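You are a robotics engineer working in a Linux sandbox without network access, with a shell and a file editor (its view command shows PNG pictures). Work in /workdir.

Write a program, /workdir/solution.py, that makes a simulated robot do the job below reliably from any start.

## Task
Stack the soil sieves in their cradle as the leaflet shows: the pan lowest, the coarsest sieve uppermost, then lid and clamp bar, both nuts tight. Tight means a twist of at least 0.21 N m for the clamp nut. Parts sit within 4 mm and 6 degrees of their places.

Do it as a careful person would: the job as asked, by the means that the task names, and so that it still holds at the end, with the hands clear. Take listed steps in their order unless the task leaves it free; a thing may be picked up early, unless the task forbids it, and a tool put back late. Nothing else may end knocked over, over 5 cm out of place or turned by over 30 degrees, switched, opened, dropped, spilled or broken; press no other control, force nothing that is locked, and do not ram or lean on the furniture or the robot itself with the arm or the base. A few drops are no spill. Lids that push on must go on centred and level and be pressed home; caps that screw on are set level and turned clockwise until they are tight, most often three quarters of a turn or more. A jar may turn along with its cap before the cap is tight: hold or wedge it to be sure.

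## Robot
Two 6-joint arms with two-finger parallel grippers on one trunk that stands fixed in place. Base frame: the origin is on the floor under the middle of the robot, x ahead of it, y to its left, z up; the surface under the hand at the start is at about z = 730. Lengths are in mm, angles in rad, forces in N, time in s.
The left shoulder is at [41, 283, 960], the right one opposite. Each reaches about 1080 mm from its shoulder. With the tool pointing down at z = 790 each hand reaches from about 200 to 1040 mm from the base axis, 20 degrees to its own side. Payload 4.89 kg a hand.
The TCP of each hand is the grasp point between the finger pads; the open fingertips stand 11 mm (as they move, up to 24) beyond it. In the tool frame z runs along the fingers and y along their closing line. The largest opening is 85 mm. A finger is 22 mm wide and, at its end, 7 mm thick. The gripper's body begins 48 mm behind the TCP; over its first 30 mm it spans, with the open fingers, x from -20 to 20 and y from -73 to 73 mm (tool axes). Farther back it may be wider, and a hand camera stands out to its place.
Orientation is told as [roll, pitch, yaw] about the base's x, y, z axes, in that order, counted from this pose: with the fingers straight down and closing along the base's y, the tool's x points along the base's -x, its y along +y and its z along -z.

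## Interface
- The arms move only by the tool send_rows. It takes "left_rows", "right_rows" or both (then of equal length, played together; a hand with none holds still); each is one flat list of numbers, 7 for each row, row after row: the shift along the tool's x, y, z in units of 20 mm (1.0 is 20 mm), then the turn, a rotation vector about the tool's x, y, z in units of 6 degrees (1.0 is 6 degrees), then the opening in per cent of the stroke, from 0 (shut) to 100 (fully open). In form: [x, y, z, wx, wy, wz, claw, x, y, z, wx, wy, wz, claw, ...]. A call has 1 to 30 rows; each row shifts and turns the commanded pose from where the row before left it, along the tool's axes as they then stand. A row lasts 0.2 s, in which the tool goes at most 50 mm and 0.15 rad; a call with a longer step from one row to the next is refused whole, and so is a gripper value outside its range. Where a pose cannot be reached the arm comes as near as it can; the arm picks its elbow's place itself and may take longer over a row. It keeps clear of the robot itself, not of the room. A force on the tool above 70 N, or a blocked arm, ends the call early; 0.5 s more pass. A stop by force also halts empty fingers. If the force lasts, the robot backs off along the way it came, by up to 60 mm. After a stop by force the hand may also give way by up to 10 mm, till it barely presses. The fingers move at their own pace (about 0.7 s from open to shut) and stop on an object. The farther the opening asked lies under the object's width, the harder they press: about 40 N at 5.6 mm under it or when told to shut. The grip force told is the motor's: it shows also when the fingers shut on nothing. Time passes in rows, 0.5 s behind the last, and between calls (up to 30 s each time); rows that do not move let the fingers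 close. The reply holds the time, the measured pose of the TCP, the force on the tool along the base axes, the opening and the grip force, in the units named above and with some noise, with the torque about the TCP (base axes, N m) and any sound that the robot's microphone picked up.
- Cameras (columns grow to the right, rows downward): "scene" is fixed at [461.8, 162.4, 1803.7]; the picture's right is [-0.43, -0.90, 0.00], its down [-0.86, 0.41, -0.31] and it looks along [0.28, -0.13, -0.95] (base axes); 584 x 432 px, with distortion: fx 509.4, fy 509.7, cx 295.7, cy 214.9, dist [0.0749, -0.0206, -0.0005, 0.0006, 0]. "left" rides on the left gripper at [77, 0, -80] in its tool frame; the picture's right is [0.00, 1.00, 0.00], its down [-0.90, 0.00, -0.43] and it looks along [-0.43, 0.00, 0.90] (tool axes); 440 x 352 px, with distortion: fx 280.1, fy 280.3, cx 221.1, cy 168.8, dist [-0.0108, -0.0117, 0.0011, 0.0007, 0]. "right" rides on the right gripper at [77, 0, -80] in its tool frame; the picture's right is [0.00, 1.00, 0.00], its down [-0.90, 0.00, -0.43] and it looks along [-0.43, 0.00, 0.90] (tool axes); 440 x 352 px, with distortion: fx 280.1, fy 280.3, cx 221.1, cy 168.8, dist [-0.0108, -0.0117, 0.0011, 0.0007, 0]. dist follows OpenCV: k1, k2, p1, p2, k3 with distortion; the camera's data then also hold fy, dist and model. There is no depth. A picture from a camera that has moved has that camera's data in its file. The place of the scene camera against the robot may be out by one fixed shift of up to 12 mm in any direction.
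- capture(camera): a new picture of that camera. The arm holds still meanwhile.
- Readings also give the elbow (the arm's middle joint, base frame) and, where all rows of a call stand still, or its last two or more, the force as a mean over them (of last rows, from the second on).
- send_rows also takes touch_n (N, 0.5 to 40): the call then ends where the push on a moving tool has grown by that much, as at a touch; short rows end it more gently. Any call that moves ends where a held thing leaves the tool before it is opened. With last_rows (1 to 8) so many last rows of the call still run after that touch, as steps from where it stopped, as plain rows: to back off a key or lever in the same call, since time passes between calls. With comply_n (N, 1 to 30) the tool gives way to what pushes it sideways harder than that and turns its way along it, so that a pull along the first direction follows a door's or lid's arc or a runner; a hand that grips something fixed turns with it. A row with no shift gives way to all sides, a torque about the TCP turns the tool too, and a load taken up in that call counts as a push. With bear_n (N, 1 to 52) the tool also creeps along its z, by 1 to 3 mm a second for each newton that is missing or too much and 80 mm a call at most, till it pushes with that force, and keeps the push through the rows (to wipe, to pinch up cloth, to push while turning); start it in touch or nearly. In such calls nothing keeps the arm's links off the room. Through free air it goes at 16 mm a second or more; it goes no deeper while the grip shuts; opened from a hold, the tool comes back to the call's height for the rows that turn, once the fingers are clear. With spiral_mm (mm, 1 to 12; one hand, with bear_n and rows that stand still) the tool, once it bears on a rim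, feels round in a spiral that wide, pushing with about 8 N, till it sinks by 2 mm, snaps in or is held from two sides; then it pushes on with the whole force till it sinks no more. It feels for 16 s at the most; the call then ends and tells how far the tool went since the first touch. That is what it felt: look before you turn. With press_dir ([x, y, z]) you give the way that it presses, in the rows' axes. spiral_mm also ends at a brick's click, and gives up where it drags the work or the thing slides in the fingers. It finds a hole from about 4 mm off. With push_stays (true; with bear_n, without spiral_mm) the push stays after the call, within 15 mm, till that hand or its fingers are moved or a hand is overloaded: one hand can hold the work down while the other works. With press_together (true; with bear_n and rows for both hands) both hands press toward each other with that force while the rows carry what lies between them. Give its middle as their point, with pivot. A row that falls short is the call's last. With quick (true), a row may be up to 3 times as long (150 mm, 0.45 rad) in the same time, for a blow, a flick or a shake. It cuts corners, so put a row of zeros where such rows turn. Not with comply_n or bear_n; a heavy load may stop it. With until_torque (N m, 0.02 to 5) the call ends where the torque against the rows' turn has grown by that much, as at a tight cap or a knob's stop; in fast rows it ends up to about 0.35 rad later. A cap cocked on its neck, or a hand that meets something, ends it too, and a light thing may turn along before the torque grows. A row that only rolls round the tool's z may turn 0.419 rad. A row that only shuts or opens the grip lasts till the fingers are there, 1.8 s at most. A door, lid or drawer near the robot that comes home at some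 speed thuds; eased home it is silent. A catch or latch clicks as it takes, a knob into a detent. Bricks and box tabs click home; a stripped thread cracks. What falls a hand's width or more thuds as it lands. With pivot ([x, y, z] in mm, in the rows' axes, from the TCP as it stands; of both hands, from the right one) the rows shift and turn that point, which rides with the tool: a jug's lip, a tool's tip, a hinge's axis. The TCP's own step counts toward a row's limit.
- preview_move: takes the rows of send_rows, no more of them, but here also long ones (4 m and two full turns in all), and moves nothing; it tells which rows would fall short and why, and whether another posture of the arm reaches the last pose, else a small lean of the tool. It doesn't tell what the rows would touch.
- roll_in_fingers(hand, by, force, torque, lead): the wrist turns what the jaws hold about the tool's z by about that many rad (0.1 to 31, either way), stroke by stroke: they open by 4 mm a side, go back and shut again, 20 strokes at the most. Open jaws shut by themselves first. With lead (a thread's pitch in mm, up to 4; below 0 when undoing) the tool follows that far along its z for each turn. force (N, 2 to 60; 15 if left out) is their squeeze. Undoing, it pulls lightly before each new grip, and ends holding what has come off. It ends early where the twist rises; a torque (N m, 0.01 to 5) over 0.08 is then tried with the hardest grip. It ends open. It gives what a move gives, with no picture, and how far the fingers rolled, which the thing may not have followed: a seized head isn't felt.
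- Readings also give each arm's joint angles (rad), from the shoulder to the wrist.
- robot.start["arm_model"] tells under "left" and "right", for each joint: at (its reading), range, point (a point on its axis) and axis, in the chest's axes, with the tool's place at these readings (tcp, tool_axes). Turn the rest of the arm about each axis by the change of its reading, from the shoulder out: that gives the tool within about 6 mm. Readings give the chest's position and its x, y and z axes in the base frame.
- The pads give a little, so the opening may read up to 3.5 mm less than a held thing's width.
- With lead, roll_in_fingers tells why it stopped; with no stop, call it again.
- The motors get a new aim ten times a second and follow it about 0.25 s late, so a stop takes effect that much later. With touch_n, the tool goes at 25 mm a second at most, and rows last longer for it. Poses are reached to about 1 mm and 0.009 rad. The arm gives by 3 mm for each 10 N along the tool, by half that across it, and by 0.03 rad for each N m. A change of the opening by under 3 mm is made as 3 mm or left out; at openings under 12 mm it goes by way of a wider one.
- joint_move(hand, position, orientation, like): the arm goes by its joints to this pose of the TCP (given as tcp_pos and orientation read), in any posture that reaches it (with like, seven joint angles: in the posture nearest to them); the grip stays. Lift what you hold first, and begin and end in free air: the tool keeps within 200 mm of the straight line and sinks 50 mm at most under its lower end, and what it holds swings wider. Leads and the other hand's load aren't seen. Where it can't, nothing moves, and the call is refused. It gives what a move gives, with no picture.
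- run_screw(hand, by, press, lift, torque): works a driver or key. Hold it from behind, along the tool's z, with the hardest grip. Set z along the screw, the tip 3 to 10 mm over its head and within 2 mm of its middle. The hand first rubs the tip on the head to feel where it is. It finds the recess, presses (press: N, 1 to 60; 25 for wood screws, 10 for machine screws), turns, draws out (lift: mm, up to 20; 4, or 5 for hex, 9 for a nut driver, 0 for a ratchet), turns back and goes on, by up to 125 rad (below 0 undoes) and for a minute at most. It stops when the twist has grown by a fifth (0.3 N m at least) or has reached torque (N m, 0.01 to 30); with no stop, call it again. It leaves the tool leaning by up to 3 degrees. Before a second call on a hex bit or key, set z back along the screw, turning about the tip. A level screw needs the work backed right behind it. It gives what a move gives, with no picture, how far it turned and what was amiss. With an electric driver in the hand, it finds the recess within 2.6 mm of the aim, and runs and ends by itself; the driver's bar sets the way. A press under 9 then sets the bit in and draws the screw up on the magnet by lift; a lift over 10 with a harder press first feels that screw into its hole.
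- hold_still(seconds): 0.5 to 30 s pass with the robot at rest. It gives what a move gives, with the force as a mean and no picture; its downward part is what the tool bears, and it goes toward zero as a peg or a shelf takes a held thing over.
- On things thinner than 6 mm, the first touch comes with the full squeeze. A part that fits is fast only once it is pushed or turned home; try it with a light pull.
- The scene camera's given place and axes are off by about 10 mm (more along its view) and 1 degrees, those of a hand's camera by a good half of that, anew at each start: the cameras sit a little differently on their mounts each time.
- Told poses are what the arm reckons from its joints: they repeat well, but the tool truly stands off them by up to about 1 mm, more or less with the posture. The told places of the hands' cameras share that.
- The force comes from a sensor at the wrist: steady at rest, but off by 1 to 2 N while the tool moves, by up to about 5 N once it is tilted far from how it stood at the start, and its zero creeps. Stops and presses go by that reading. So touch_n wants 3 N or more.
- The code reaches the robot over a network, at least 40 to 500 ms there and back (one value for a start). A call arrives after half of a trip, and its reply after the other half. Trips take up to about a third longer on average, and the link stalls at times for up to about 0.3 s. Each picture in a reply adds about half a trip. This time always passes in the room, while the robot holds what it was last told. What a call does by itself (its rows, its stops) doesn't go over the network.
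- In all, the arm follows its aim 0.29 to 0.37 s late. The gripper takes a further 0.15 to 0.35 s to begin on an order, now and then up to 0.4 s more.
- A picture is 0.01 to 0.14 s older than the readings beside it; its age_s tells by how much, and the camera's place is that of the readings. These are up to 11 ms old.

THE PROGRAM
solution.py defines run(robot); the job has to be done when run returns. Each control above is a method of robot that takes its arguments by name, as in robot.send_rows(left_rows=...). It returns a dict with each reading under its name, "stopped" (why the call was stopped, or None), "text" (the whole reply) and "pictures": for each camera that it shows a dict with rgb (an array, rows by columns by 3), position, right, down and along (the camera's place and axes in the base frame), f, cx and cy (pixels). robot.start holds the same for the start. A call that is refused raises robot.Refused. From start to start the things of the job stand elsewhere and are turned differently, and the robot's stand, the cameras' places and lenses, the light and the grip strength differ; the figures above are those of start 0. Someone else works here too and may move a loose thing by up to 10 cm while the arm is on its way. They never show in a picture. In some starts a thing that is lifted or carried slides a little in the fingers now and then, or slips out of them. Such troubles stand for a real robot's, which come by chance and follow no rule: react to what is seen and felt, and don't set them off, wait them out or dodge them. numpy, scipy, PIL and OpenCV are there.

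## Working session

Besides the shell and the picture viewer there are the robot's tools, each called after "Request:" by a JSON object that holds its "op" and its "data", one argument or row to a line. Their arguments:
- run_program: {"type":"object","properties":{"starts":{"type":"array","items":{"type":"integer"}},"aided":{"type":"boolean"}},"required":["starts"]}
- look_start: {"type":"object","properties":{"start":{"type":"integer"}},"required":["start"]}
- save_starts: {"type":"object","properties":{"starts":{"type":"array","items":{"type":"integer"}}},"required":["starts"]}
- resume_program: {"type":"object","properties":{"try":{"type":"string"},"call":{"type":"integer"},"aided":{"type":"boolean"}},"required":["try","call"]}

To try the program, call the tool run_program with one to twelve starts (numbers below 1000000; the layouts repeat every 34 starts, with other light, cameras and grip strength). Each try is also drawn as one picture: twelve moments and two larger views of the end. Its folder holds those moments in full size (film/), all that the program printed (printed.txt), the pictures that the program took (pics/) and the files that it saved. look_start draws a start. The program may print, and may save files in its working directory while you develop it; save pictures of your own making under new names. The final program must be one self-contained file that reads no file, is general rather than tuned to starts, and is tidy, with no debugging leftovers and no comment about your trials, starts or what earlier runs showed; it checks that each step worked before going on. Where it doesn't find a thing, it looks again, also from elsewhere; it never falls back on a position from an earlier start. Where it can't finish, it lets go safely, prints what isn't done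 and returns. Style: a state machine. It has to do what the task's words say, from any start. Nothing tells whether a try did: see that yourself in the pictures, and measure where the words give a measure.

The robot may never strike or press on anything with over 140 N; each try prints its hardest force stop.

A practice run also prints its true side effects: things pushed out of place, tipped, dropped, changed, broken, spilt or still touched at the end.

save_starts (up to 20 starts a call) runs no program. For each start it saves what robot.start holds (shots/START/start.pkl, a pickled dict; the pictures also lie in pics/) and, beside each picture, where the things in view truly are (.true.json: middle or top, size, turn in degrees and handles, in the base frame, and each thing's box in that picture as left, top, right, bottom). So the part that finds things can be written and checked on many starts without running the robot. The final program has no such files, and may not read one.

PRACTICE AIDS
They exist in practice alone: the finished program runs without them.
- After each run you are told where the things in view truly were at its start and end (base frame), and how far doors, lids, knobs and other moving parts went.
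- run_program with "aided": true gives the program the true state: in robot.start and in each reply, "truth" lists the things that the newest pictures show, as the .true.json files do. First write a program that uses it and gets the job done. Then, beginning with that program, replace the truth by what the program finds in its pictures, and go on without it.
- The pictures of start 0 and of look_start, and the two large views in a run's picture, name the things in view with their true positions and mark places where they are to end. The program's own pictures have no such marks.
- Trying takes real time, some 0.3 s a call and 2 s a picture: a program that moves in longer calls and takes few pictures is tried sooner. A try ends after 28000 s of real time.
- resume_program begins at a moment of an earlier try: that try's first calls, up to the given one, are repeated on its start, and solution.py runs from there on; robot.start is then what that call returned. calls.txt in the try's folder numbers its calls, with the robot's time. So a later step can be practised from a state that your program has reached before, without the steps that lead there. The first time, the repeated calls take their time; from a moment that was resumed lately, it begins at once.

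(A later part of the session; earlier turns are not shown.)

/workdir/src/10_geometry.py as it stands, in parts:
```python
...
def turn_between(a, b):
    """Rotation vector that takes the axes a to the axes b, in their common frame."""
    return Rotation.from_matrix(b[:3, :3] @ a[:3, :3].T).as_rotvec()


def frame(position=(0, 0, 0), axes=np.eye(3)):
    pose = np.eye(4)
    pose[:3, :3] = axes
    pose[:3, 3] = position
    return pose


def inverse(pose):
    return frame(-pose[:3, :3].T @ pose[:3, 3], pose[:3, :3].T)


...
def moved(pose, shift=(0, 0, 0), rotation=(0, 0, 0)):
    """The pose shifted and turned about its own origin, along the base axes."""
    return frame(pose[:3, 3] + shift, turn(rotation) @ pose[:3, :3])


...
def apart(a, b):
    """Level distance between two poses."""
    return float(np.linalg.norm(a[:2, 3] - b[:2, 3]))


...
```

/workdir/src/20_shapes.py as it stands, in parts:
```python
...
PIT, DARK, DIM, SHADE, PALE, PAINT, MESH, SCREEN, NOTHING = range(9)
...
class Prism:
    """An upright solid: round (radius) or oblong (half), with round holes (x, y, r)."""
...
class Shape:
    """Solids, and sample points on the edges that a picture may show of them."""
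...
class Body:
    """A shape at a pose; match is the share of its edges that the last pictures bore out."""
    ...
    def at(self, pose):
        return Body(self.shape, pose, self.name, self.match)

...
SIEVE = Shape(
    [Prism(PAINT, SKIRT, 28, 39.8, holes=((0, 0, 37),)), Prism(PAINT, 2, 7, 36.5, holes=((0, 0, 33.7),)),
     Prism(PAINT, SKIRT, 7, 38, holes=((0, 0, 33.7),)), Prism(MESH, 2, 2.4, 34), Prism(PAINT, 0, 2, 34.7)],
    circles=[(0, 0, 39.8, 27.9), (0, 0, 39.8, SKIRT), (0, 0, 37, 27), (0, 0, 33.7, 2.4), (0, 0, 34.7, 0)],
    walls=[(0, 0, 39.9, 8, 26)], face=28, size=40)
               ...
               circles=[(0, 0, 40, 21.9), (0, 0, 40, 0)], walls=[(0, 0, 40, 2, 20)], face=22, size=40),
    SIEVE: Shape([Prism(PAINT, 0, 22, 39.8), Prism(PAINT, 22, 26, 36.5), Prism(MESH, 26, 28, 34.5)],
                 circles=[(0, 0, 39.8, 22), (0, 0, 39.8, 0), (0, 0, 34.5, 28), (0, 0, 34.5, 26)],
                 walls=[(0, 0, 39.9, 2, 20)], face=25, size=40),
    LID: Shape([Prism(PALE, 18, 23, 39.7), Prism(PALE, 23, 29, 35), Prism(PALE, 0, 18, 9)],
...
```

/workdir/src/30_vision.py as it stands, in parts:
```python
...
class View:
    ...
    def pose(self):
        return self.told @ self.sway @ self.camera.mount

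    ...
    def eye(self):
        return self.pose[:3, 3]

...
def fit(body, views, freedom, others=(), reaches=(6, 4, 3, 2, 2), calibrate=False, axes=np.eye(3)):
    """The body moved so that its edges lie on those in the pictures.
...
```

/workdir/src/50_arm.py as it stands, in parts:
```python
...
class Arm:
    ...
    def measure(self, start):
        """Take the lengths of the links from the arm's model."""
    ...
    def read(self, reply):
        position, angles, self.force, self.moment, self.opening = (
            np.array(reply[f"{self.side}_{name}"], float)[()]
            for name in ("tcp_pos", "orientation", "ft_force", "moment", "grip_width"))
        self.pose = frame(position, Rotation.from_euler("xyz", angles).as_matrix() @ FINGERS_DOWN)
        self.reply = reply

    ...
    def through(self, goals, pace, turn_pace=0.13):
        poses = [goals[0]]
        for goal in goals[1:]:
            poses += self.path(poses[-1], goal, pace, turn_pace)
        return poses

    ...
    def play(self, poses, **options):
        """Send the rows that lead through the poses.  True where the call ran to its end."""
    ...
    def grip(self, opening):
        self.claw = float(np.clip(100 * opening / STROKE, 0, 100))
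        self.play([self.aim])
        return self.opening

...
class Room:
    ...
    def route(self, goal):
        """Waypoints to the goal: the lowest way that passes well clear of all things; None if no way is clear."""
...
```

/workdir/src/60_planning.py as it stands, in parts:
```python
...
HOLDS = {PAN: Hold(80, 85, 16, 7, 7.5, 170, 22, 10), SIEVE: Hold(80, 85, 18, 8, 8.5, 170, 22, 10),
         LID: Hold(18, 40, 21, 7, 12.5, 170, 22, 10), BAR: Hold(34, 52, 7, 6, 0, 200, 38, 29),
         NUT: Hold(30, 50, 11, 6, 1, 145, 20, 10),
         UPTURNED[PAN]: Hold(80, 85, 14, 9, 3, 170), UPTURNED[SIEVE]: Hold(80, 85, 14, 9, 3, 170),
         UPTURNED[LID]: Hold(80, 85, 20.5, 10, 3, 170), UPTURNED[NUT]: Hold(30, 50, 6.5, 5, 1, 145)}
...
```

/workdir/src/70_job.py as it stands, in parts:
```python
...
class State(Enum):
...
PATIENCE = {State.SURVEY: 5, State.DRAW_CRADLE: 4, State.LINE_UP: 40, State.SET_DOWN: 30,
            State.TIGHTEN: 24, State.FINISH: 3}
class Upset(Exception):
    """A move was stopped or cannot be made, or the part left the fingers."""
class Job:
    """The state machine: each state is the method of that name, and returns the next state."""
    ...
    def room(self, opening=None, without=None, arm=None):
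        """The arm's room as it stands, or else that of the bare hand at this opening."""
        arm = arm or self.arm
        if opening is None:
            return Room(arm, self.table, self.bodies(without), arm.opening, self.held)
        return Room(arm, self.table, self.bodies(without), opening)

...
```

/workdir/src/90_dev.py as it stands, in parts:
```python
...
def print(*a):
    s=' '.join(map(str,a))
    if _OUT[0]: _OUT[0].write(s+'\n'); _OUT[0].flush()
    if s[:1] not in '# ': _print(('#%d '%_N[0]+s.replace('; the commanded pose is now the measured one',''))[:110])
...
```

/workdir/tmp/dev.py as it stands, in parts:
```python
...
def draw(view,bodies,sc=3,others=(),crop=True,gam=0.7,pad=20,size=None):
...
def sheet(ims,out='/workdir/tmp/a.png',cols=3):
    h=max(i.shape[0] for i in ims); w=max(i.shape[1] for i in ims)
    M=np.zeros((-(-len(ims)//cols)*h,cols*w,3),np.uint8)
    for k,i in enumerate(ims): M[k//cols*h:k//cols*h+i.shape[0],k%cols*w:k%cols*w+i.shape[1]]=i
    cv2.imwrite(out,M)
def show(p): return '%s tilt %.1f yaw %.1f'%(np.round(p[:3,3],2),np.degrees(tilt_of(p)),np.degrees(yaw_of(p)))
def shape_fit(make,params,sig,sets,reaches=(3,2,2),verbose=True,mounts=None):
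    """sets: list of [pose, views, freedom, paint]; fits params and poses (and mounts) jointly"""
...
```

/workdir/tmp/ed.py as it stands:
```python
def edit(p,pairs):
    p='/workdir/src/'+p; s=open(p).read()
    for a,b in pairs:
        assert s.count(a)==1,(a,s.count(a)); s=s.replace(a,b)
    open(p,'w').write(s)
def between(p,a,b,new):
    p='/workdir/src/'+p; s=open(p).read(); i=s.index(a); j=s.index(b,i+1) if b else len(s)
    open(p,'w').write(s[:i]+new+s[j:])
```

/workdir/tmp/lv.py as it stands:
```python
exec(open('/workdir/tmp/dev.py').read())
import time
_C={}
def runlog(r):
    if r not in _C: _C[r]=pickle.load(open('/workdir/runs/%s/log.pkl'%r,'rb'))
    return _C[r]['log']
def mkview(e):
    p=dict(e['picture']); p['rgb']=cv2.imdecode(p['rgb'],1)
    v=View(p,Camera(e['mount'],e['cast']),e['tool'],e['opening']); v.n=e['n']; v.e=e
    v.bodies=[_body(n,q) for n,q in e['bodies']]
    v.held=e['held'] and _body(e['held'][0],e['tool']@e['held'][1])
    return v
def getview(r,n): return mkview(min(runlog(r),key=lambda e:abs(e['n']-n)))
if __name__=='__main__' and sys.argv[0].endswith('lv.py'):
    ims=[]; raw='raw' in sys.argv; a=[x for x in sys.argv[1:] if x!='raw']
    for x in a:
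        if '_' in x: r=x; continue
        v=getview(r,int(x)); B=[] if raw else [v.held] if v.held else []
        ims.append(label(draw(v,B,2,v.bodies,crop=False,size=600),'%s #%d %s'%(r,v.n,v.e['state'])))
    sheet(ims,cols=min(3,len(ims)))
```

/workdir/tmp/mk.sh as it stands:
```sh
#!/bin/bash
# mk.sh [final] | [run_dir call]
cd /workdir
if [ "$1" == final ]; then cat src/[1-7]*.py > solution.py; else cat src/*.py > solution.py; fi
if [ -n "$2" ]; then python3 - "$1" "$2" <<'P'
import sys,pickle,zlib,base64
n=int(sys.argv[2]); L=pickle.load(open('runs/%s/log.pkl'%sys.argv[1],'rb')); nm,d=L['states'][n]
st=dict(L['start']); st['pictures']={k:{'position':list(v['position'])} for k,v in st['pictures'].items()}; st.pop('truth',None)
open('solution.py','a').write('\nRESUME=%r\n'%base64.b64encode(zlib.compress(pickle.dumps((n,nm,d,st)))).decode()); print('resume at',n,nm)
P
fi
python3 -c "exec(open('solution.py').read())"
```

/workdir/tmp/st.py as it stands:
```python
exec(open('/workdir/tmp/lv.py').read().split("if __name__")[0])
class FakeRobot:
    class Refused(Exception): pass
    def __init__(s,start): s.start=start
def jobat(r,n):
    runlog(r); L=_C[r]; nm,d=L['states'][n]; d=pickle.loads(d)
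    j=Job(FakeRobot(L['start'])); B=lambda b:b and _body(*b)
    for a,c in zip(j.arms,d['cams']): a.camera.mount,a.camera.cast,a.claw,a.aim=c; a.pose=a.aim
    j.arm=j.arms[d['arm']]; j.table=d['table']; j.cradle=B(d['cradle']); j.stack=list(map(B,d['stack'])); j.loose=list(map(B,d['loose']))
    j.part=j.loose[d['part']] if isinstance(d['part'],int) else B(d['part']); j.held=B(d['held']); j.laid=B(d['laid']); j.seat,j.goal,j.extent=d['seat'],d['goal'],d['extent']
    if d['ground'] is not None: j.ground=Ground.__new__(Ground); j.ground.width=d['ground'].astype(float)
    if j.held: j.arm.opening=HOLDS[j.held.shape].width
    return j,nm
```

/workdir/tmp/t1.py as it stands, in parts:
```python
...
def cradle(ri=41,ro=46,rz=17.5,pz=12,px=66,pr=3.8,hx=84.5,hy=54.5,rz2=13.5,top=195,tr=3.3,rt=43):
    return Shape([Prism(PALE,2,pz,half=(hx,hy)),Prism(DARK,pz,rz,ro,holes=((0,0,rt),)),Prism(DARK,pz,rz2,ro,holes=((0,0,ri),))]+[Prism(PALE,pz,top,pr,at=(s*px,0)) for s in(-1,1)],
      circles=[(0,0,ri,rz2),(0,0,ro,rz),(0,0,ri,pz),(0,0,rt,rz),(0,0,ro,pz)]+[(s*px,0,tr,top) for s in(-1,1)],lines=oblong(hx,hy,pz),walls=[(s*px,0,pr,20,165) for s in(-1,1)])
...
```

View /workdir/runs/022_start1/film.png

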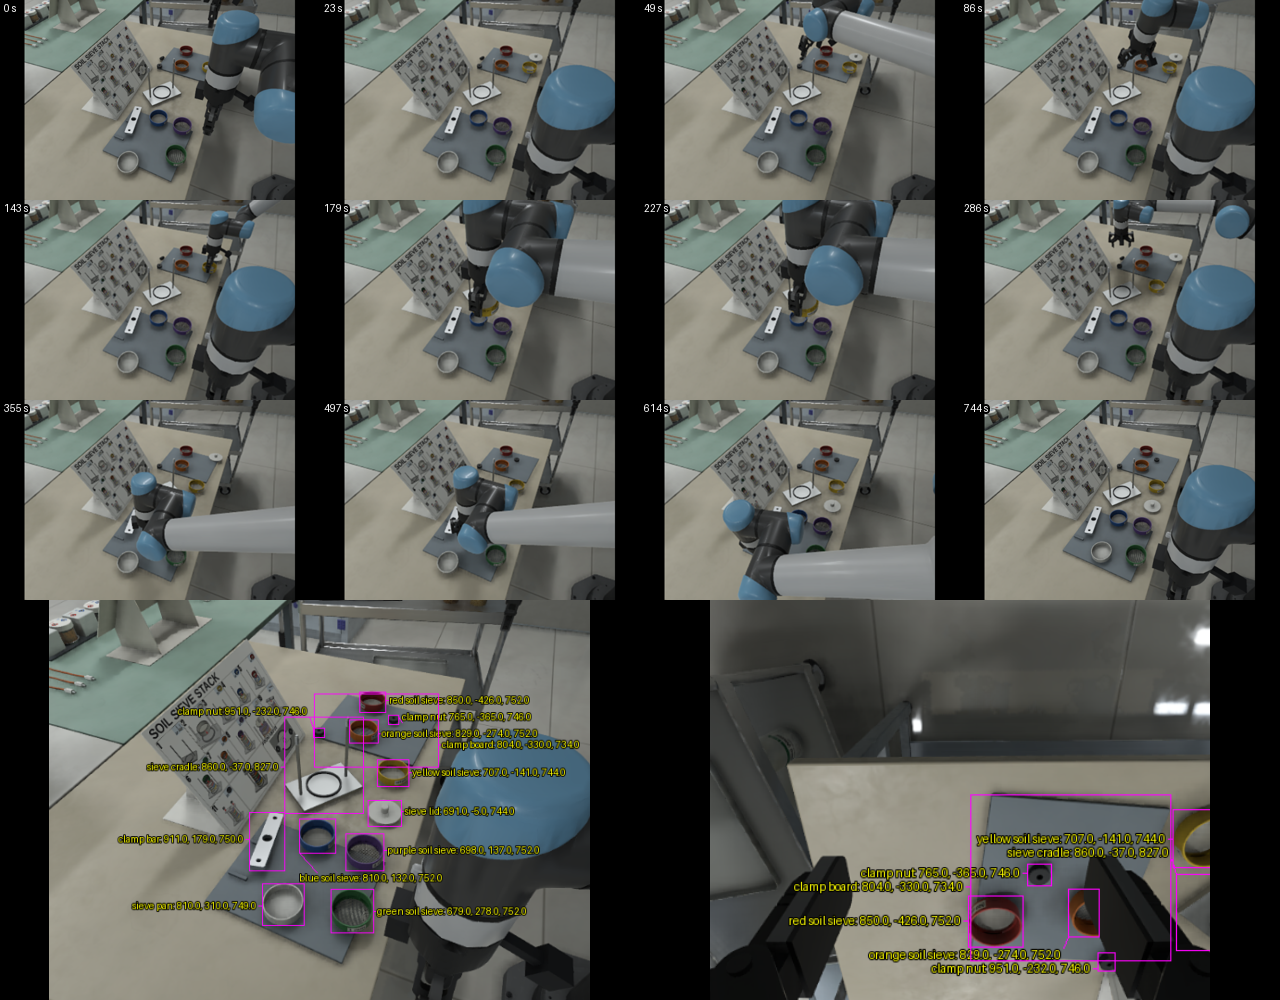

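```bash
cd /workdir; python3 tmp/lv.py raw 022_start1 94 104 114 117 126 134; cp tmp/a.png tmp/b.png; cat > tmp/c20.py <<'E'
exec(open('/workdir/tmp/st.py').read())
r='022_start1'
V=[getview(r,n) for n in (114,117,121)]
b=[x for x in V[2].bodies if x.name=='yellow sieve'][0]
O=[x for x in V[2].bodies if x is not b]
b=measure(b,V,O); print(show(b.pose),b.match)
sheet([draw(v,[b],5,O,size=600) for v in V]+[draw(v,[b.at(moved(b.pose,(0,0,0)))][:0],5,O,size=600) for v in V])
E
python3 tmp/c20.py
```

```text
[795.98 249.79 735.54] tilt 5.2 yaw 35.1 0.5974587643487383
```

View /workdir/tmp/b.png

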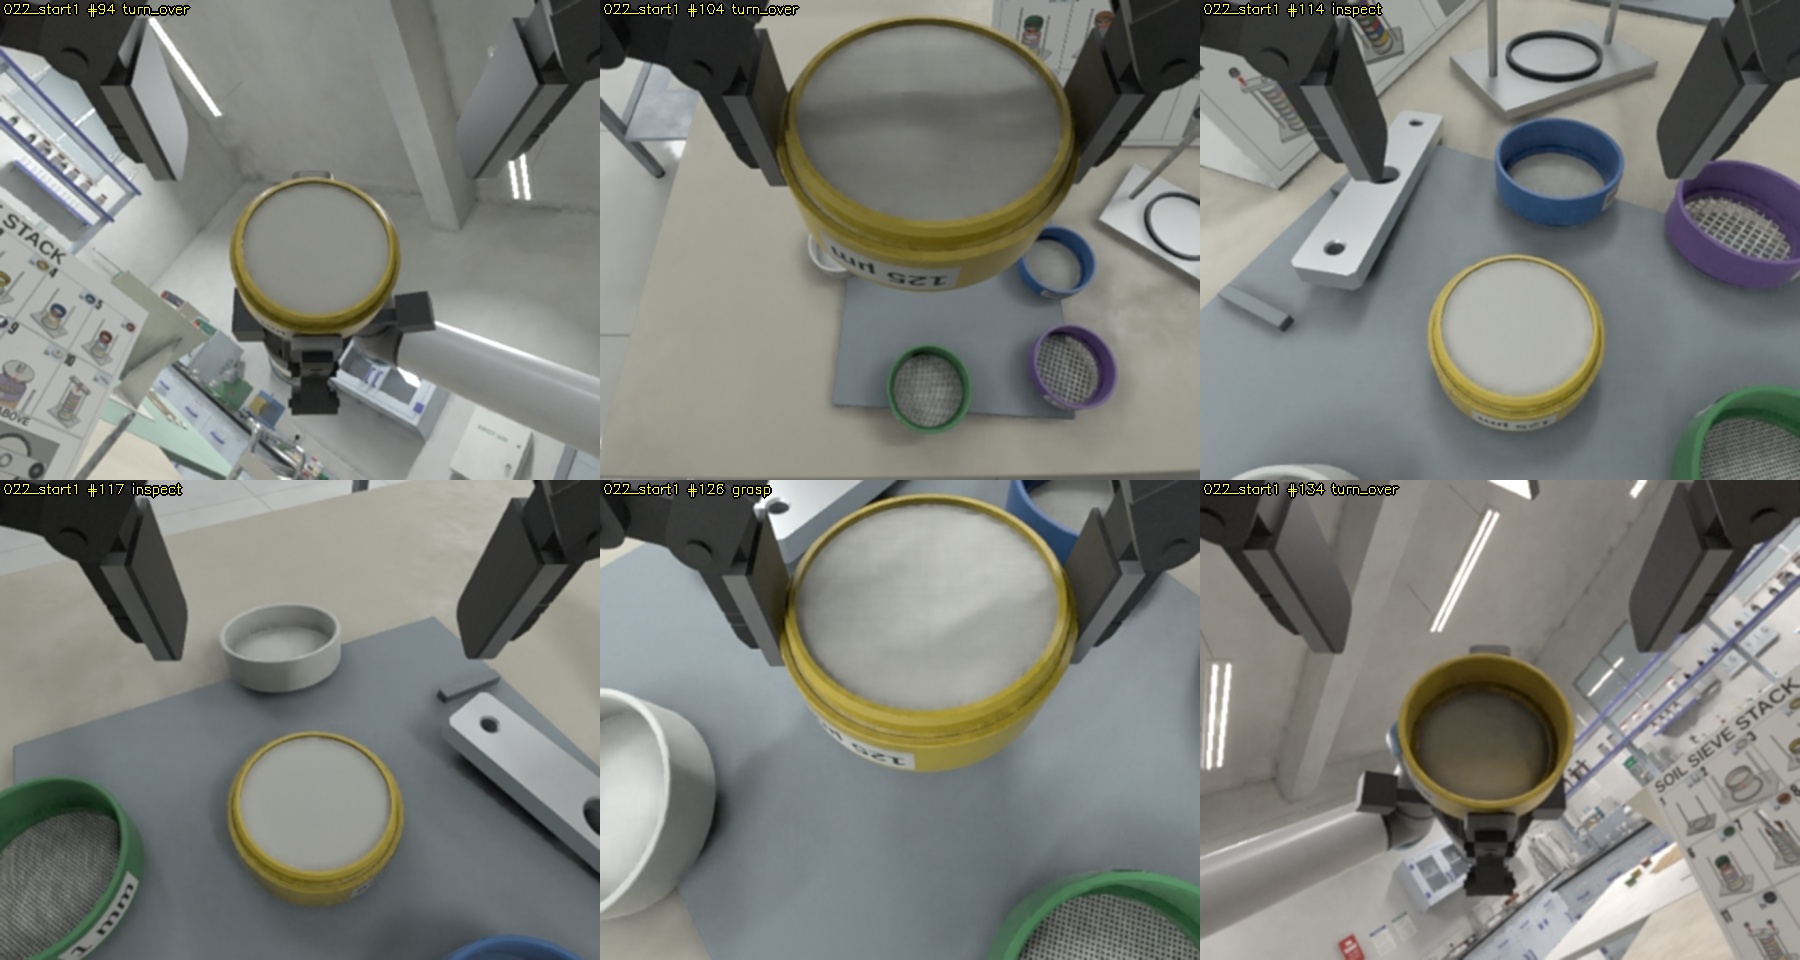

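View /workdir/tmp/a.png

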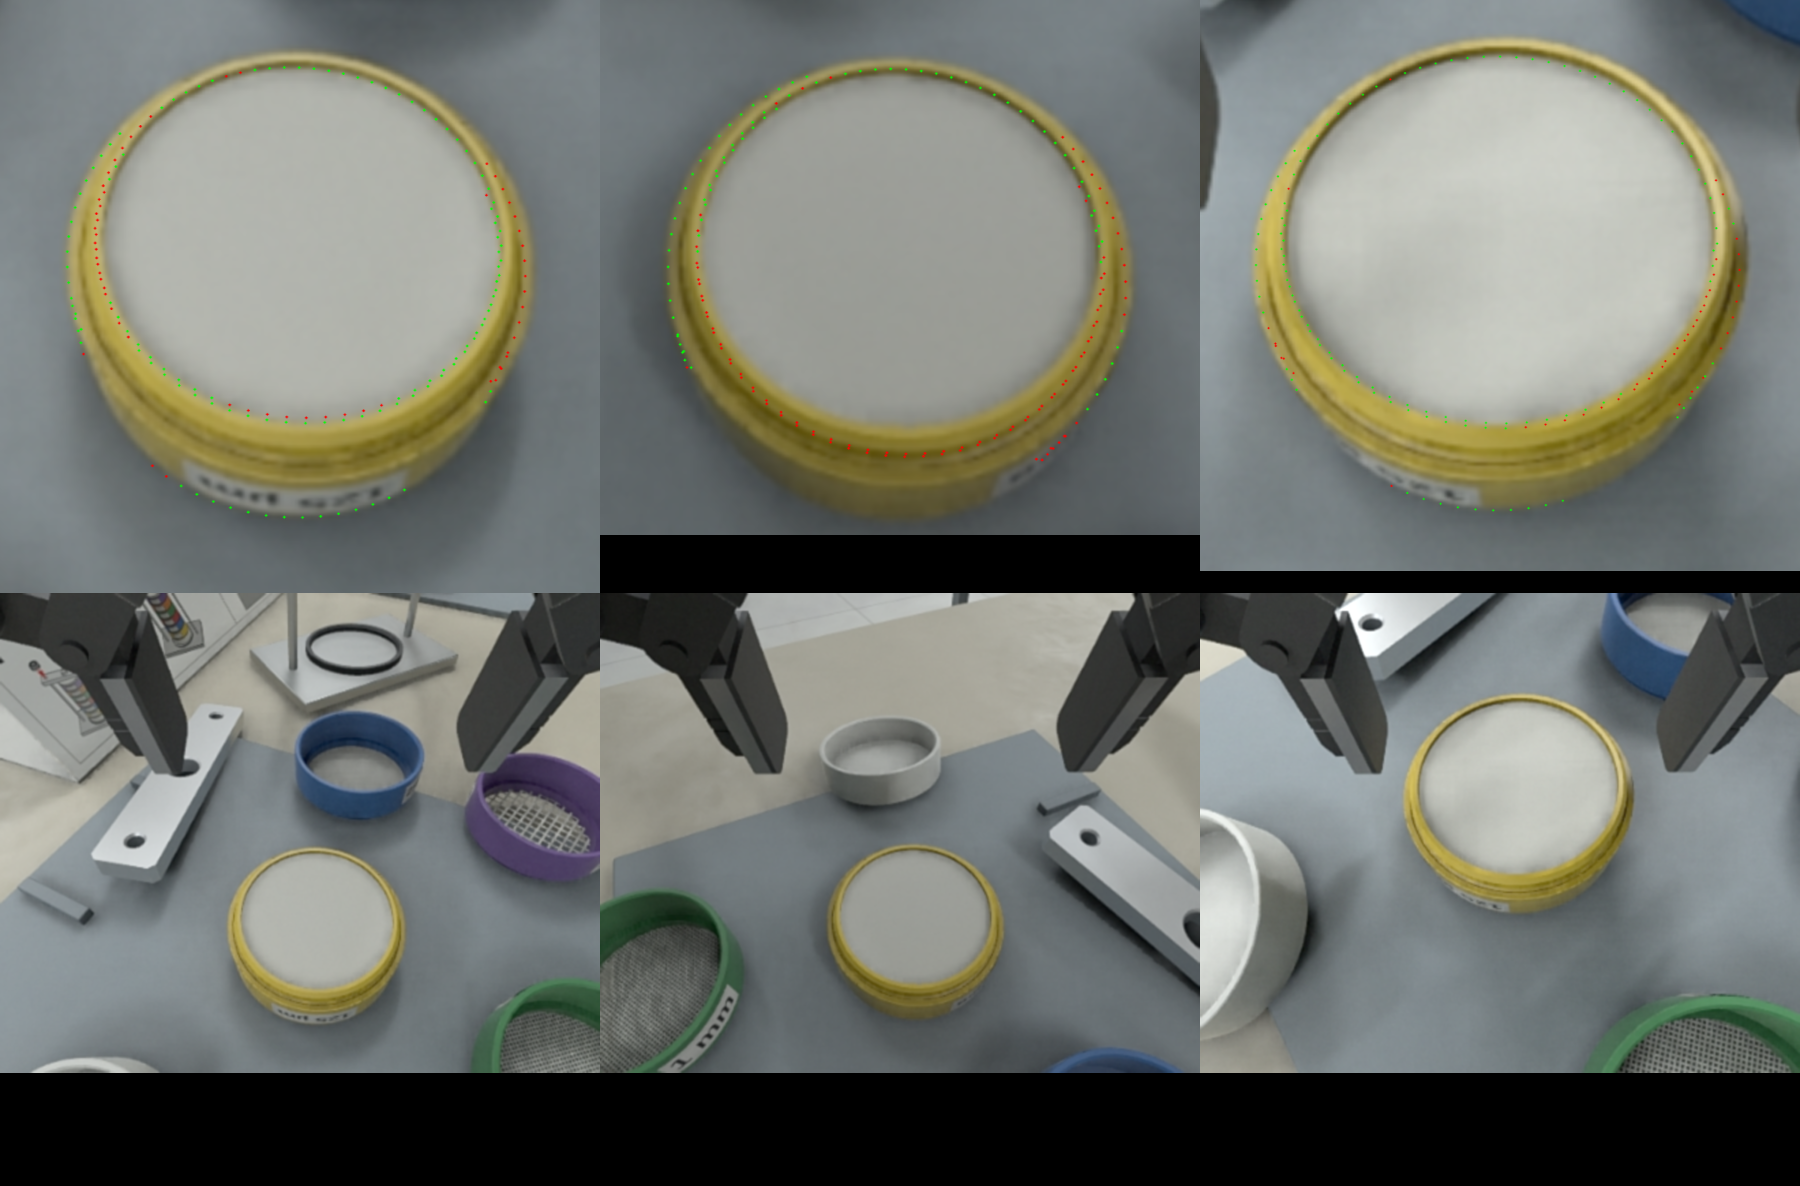

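```bash
cd /workdir; sed -n 60,100p tmp/dev.py; cat > tmp/c20.py <<'E'
exec(open('/workdir/tmp/st.py').read())
r='022_start1'
V=[getview(r,n) for n in (114,117,121)]
def make(ro=36.3,ri=33.7,zt=28,zm=26,zs=22):
    return Shape([Prism(PAINT, 0, zs, 39.8), Prism(PAINT, zs, zt, ro, holes=((0,0,ri),)), Prism(MESH, zs, zm, 34.5)],
                 circles=[(0, 0, 39.8, zs), (0, 0, 39.8, 0), (0, 0, ro, zt), (0, 0, ri, zt),(0,0,ri,zm)],
                 walls=[(0, 0, 39.9, 2, 20)], face=25, size=40)
p=dict(ro=36.3,ri=33.7,zt=28,zm=26,zs=22)
b=fit(Body(make(),frame((796,248.5,738)),'yellow sieve'),V,(5,5,.3,1e-3,1e-3,1e-3)); print(show(b.pose),b.match)
sets=[[b.pose,V,(5,5,.3,1e-3,1e-3,1e-3),'yellow sieve']]
res=shape_fit(make,p,dict(ro=1,ri=1,zt=1,zm=1,zs=1),sets)
print(res)
P=res if isinstance(res,dict) else res[0]
b=measure(Body(make(**P),sets[0][0],'yellow sieve'),V); print(show(b.pose),b.match)
sheet([draw(v,[b],5,(),size=600) for v in V])
E
python3 tmp/c20.py
```

```text
                idx=[np.argmin(np.abs(P-q).sum(1)) for q in o.points]
                r=np.zeros((o.count,n))
                for k,a in enumerate(alts):
                    Q=a.edges(e)[0]
                    if Q.shape==P.shape: r[:,k]=np.sum(((Q-P)[idx]/1e-4)@pose[:3,:3].T*o.across,1)
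                w=apply(pose,o.points)
                r[:,len(names)+6*j:len(names)+6*j+6]=np.hstack([o.across,np.cross(w-pose[:3,3],o.across)])
                ax=v.pose[:3,:3]; cj=-np.hstack([o.across@ax,np.cross(w-v.eye,o.across)@ax])
                for k,m in enumerate(M):
                    if m is v.camera.mount: r[:,a0+6*k:a0+6*k+6]=cj
                r[:,a1+6*vi:a1+6*vi+6]=cj
                rows.append(r*o.scale[:,None]);mis.append(off);wts.append(pl)
        A=np.vstack(rows);m=np.concatenate(mis);w=np.concatenate(wts)
        sp=np.r_[[sig[k] for k in names],np.concatenate([s[2] for s in sets]),np.tile(MOUNT_ERROR,len(M)),np.tile(SWAY_ERROR,len(V))]
        dr=np.r_[[params[k]-p0[k] for k in names],np.concatenate([np.r_[s[0][:3,3]-a[:3,3],turn_between(a,s[0])] for s,a in zip(sets,starts)]+[np.r_[e[:3,3],turn_between(np.eye(4),e)] for e in M+[v.sway for v in V]])]
        st=np.zeros(n)
        for width in np.geomspace(reach*.7,.6,5):
            t=w/(1+((m-A@st)/width)**2)**2
            H=A.T@(A*t[:,None])+np.diag(sp**-2.)
            st=np.linalg.solve(H,A.T@(m*t)-dr/sp**2)
        for k,nm in enumerate(names): params[nm]+=st[k]
        for j,s in enumerate(sets): d=st[len(names)+6*j:][:6]; s[0]=moved(s[0],d[:3],d[3:])
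        for e,d in zip(M+[v.sway for v in V],st[a0:].reshape(-1,6)): e[:]=e@frame(d[:3],turn(d[3:]))
    sd=np.sqrt(np.diag(np.linalg.inv(H)))
    if verbose:
        print(', '.join('%s=%.2f(%.2f)'%(k,params[k],sd[i]) for i,k in enumerate(names)))
        for s in sets: print('   ',show(s[0]),'match %.2f'%rate(Body(make(**params),s[0],s[3]),s[1]))
        for e in M: print('    mount',e[:3,3],turn_between(np.eye(4),e)*1000)
    return params

_body=lambda n,p,m=0:Body(UPTURNED[shape_of(n[:-1])] if n[-1]=='^' else shape_of(n),p,n.rstrip('^'),m)
[795.75 248.34 737.91] tilt 0.0 yaw -0.0 0.7056807454927996
ro=36.56(0.45), ri=33.70(1.00), zt=27.03(0.65), zm=26.00(1.00), zs=22.14(0.39)
    [795.69 248.61 737.86] tilt 0.0 yaw 0.0 match 0.77
{'ro': np.float64(36.56400865902306), 'ri': np.float64(33.7), 'zt': np.float64(27.02737886953683), 'zm': np.float64(26.0), 'zs': np.float64(22.13786566703942)}
[795.71 248.71 737.98] tilt 1.3 yaw 0.0 0.8226574632740661
```

View /workdir/tmp/a.png

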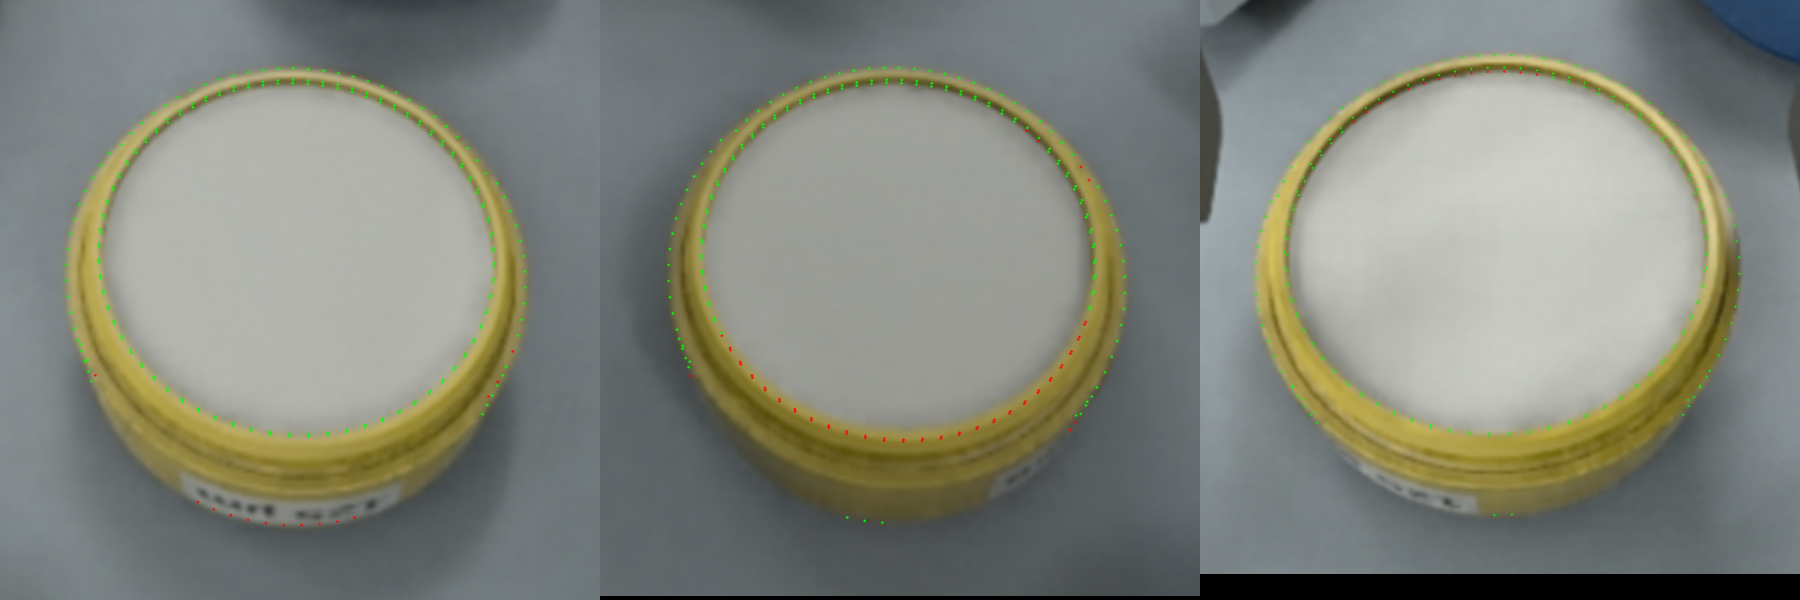

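```bash
cd /workdir; cat > tmp/c20.py <<'E'
exec(open('/workdir/tmp/st.py').read())
r='022_start1'
V=[getview(r,n) for n in (114,117,121)]; H=getview(r,126)
def make(ro=36.3,ri=33.7,zm=26,zo=27.5,zs=22,zt=28):
    return Shape([Prism(PAINT, 0, zs, 39.8), Prism(PAINT, zs, zt, ro, holes=((0,0,ri),)), Prism(MESH, zs, zm, 34.5)],
                 circles=[(0, 0, 39.8, zs), (0, 0, 39.8, 0), (0, 0, ro, zo), (0, 0, ri, zt),(0,0,ri,zm)],
                 walls=[(0, 0, 39.9, 2, 20)], face=25, size=40)
R=[]
for ro,ri,zm,zo in product((35.5,36,36.5),(33,33.35,33.7),(25.5,26,26.5),(27,27.8)):
    b=fit(Body(make(ro,ri,zm,zo),frame((795.7,248.6,738)),'yellow sieve'),V,(5,5,5,.1,.1,1e-3),(),(3,2,2))
    h=fit(b.at(H.held.pose),[H],(2,1,3,.05,.05,1e-3),(),(4,3,2))
    R.append((b.match+h.match,ro,ri,zm,zo,show(b.pose),round(b.match,2),round(h.match,2)))
for x in sorted(R)[::-1][:8]: print(x)
E
python3 tmp/c20.py; python3 tmp/lv.py raw 022_start1 178 199 260 282 345 366
```

```text
(1.6734637539479678, 35.5, 33.35, 25.5, 27, '[795.8  248.71 739.11] tilt 1.0 yaw -0.0', 0.77, 0.9)
(1.644361365719062, 35.5, 33.7, 25.5, 27, '[795.84 248.67 738.87] tilt 0.7 yaw 0.0', 0.78, 0.87)
(1.64368376951771, 36, 33.7, 25.5, 27, '[795.56 248.72 738.62] tilt 0.5 yaw -0.0', 0.77, 0.87)
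(1.6436174921262958, 36, 33.35, 25.5, 27, '[795.76 248.59 738.8 ] tilt 0.8 yaw 0.0', 0.77, 0.87)
(1.6382113789510422, 36, 33.35, 26, 27, '[795.62 248.72 738.66] tilt 0.5 yaw 0.0', 0.78, 0.86)
(1.6316850860179954, 35.5, 33.35, 26.5, 27.8, '[795.6  248.72 738.33] tilt 0.4 yaw -0.0', 0.77, 0.86)
(1.6281024562925983, 35.5, 33.7, 25.5, 27.8, '[795.54 248.72 738.52] tilt 0.5 yaw -0.0', 0.76, 0.86)
(1.6276795250912932, 35.5, 33.35, 26, 27, '[795.83 248.69 738.93] tilt 0.9 yaw -0.0', 0.78, 0.85)
```

View /workdir/tmp/a.png

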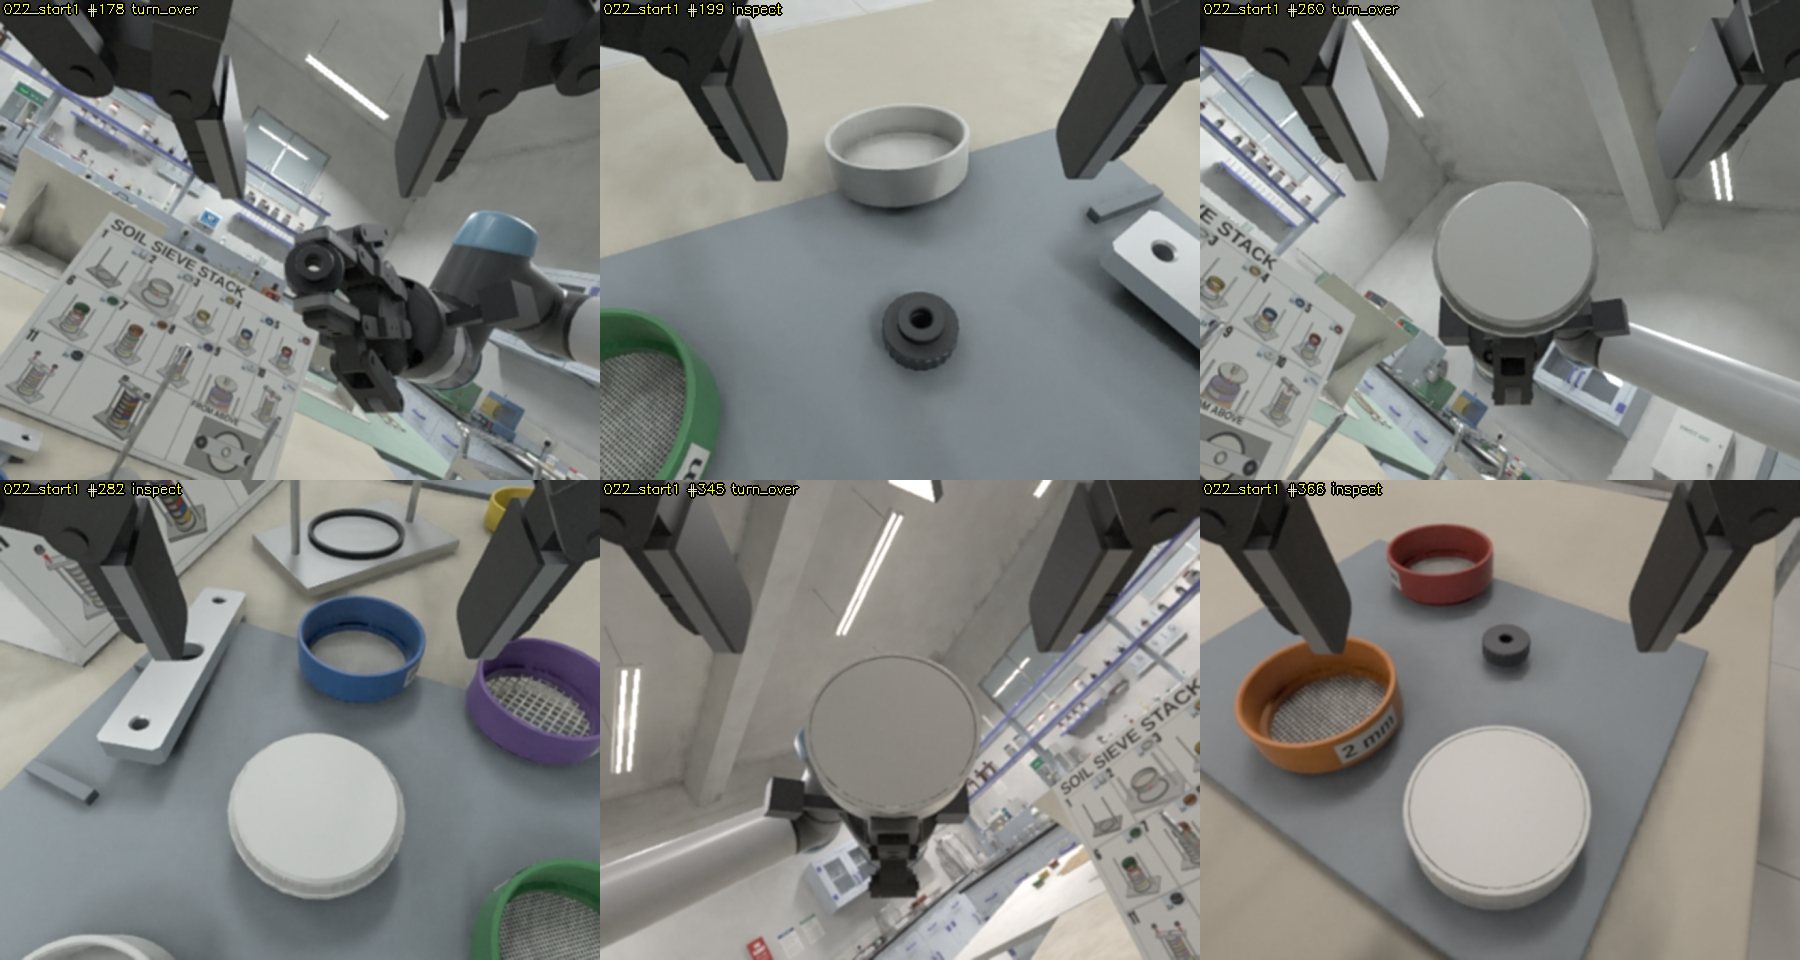

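```bash
cd /workdir; cp src/95_exp.py tmp/95_exp_flip.py; python3 - <<'E'
exec(open('/workdir/tmp/ed.py').read())
edit('20_shapes.py',[("""    SIEVE: Shape([Prism(PAINT, 0, 22, 39.8), Prism(PAINT, 22, 26, 36.5), Prism(MESH, 26, 28, 34.5)],
                 circles=[(0, 0, 39.8, 22), (0, 0, 39.8, 0), (0, 0, 34.5, 28), (0, 0, 34.5, 26)],
""","""    SIEVE: Shape([Prism(PAINT, 0, 22, 39.8), Prism(PAINT, 22, 28, 35.7, holes=((0, 0, 33.5),)),
                  Prism(MESH, 22, 25.8, 34.5)],
                 circles=[(0, 0, 39.8, 22), (0, 0, 39.8, 0), (0, 0, 35.7, 27.6), (0, 0, 33.5, 28), (0, 0, 33.5, 25.8)],
""")])
E
cat > src/95_exp.py <<'E'

_dropped=Counter(); _travel=Job.travel
def _t(j,goal):
    a=j.arm
    if _TR['state']=='carry' and j.held and _dropped[len(j.stack)]<1:
        rng=np.random.default_rng(int(abs(a.pose[:3,3].sum())*100))
        low=apart(goal,j.goal)>60
        P=a.through([a.aim,*j.room().route(goal)],25)
        if (low and rng.random()<0.55) or len(P)<8: return _travel(j,goal)
        _dropped[len(j.stack)]+=1
        k=int(rng.uniform(0.15,1)*(len(P)-3))
        if k>12: a.play(P[1:k-10]); P=P[k-11:]; k=11
        P=P[:k+4]; rows=[]
        for i,(b,c) in enumerate(zip(P,P[1:])):
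            s=inverse(b)@c; rows+=[*s[:3,3]/20,*turn_between(np.eye(4),s)/np.radians(6),a.claw if i<k-4 else min(100,(HOLDS[j.held.shape].width+8)/.85)]
        a.read(j.robot.send_rows(**{a.side+'_rows':[float(v) for v in rows]})); a.aim=P[-1]; a.grip(0)
        q=(P[k]@j.held.pose)[:3,3]
        raise Upset('DROP %s at %s, cradle %s'%(j.held.name,np.round(q-(0,0,730)),np.round(j.cradle.pose[:2,3])))
    return _travel(j,goal)
Job.travel=_t
PATIENCE[State.SURVEY]=3; PATIENCE[State.SEARCH]=6; PATIENCE[State.SET_ASIDE]=4
E
cp src/95_exp.py tmp/95_exp_drop.py; tmp/mk.sh
```

```text
(no output)
```

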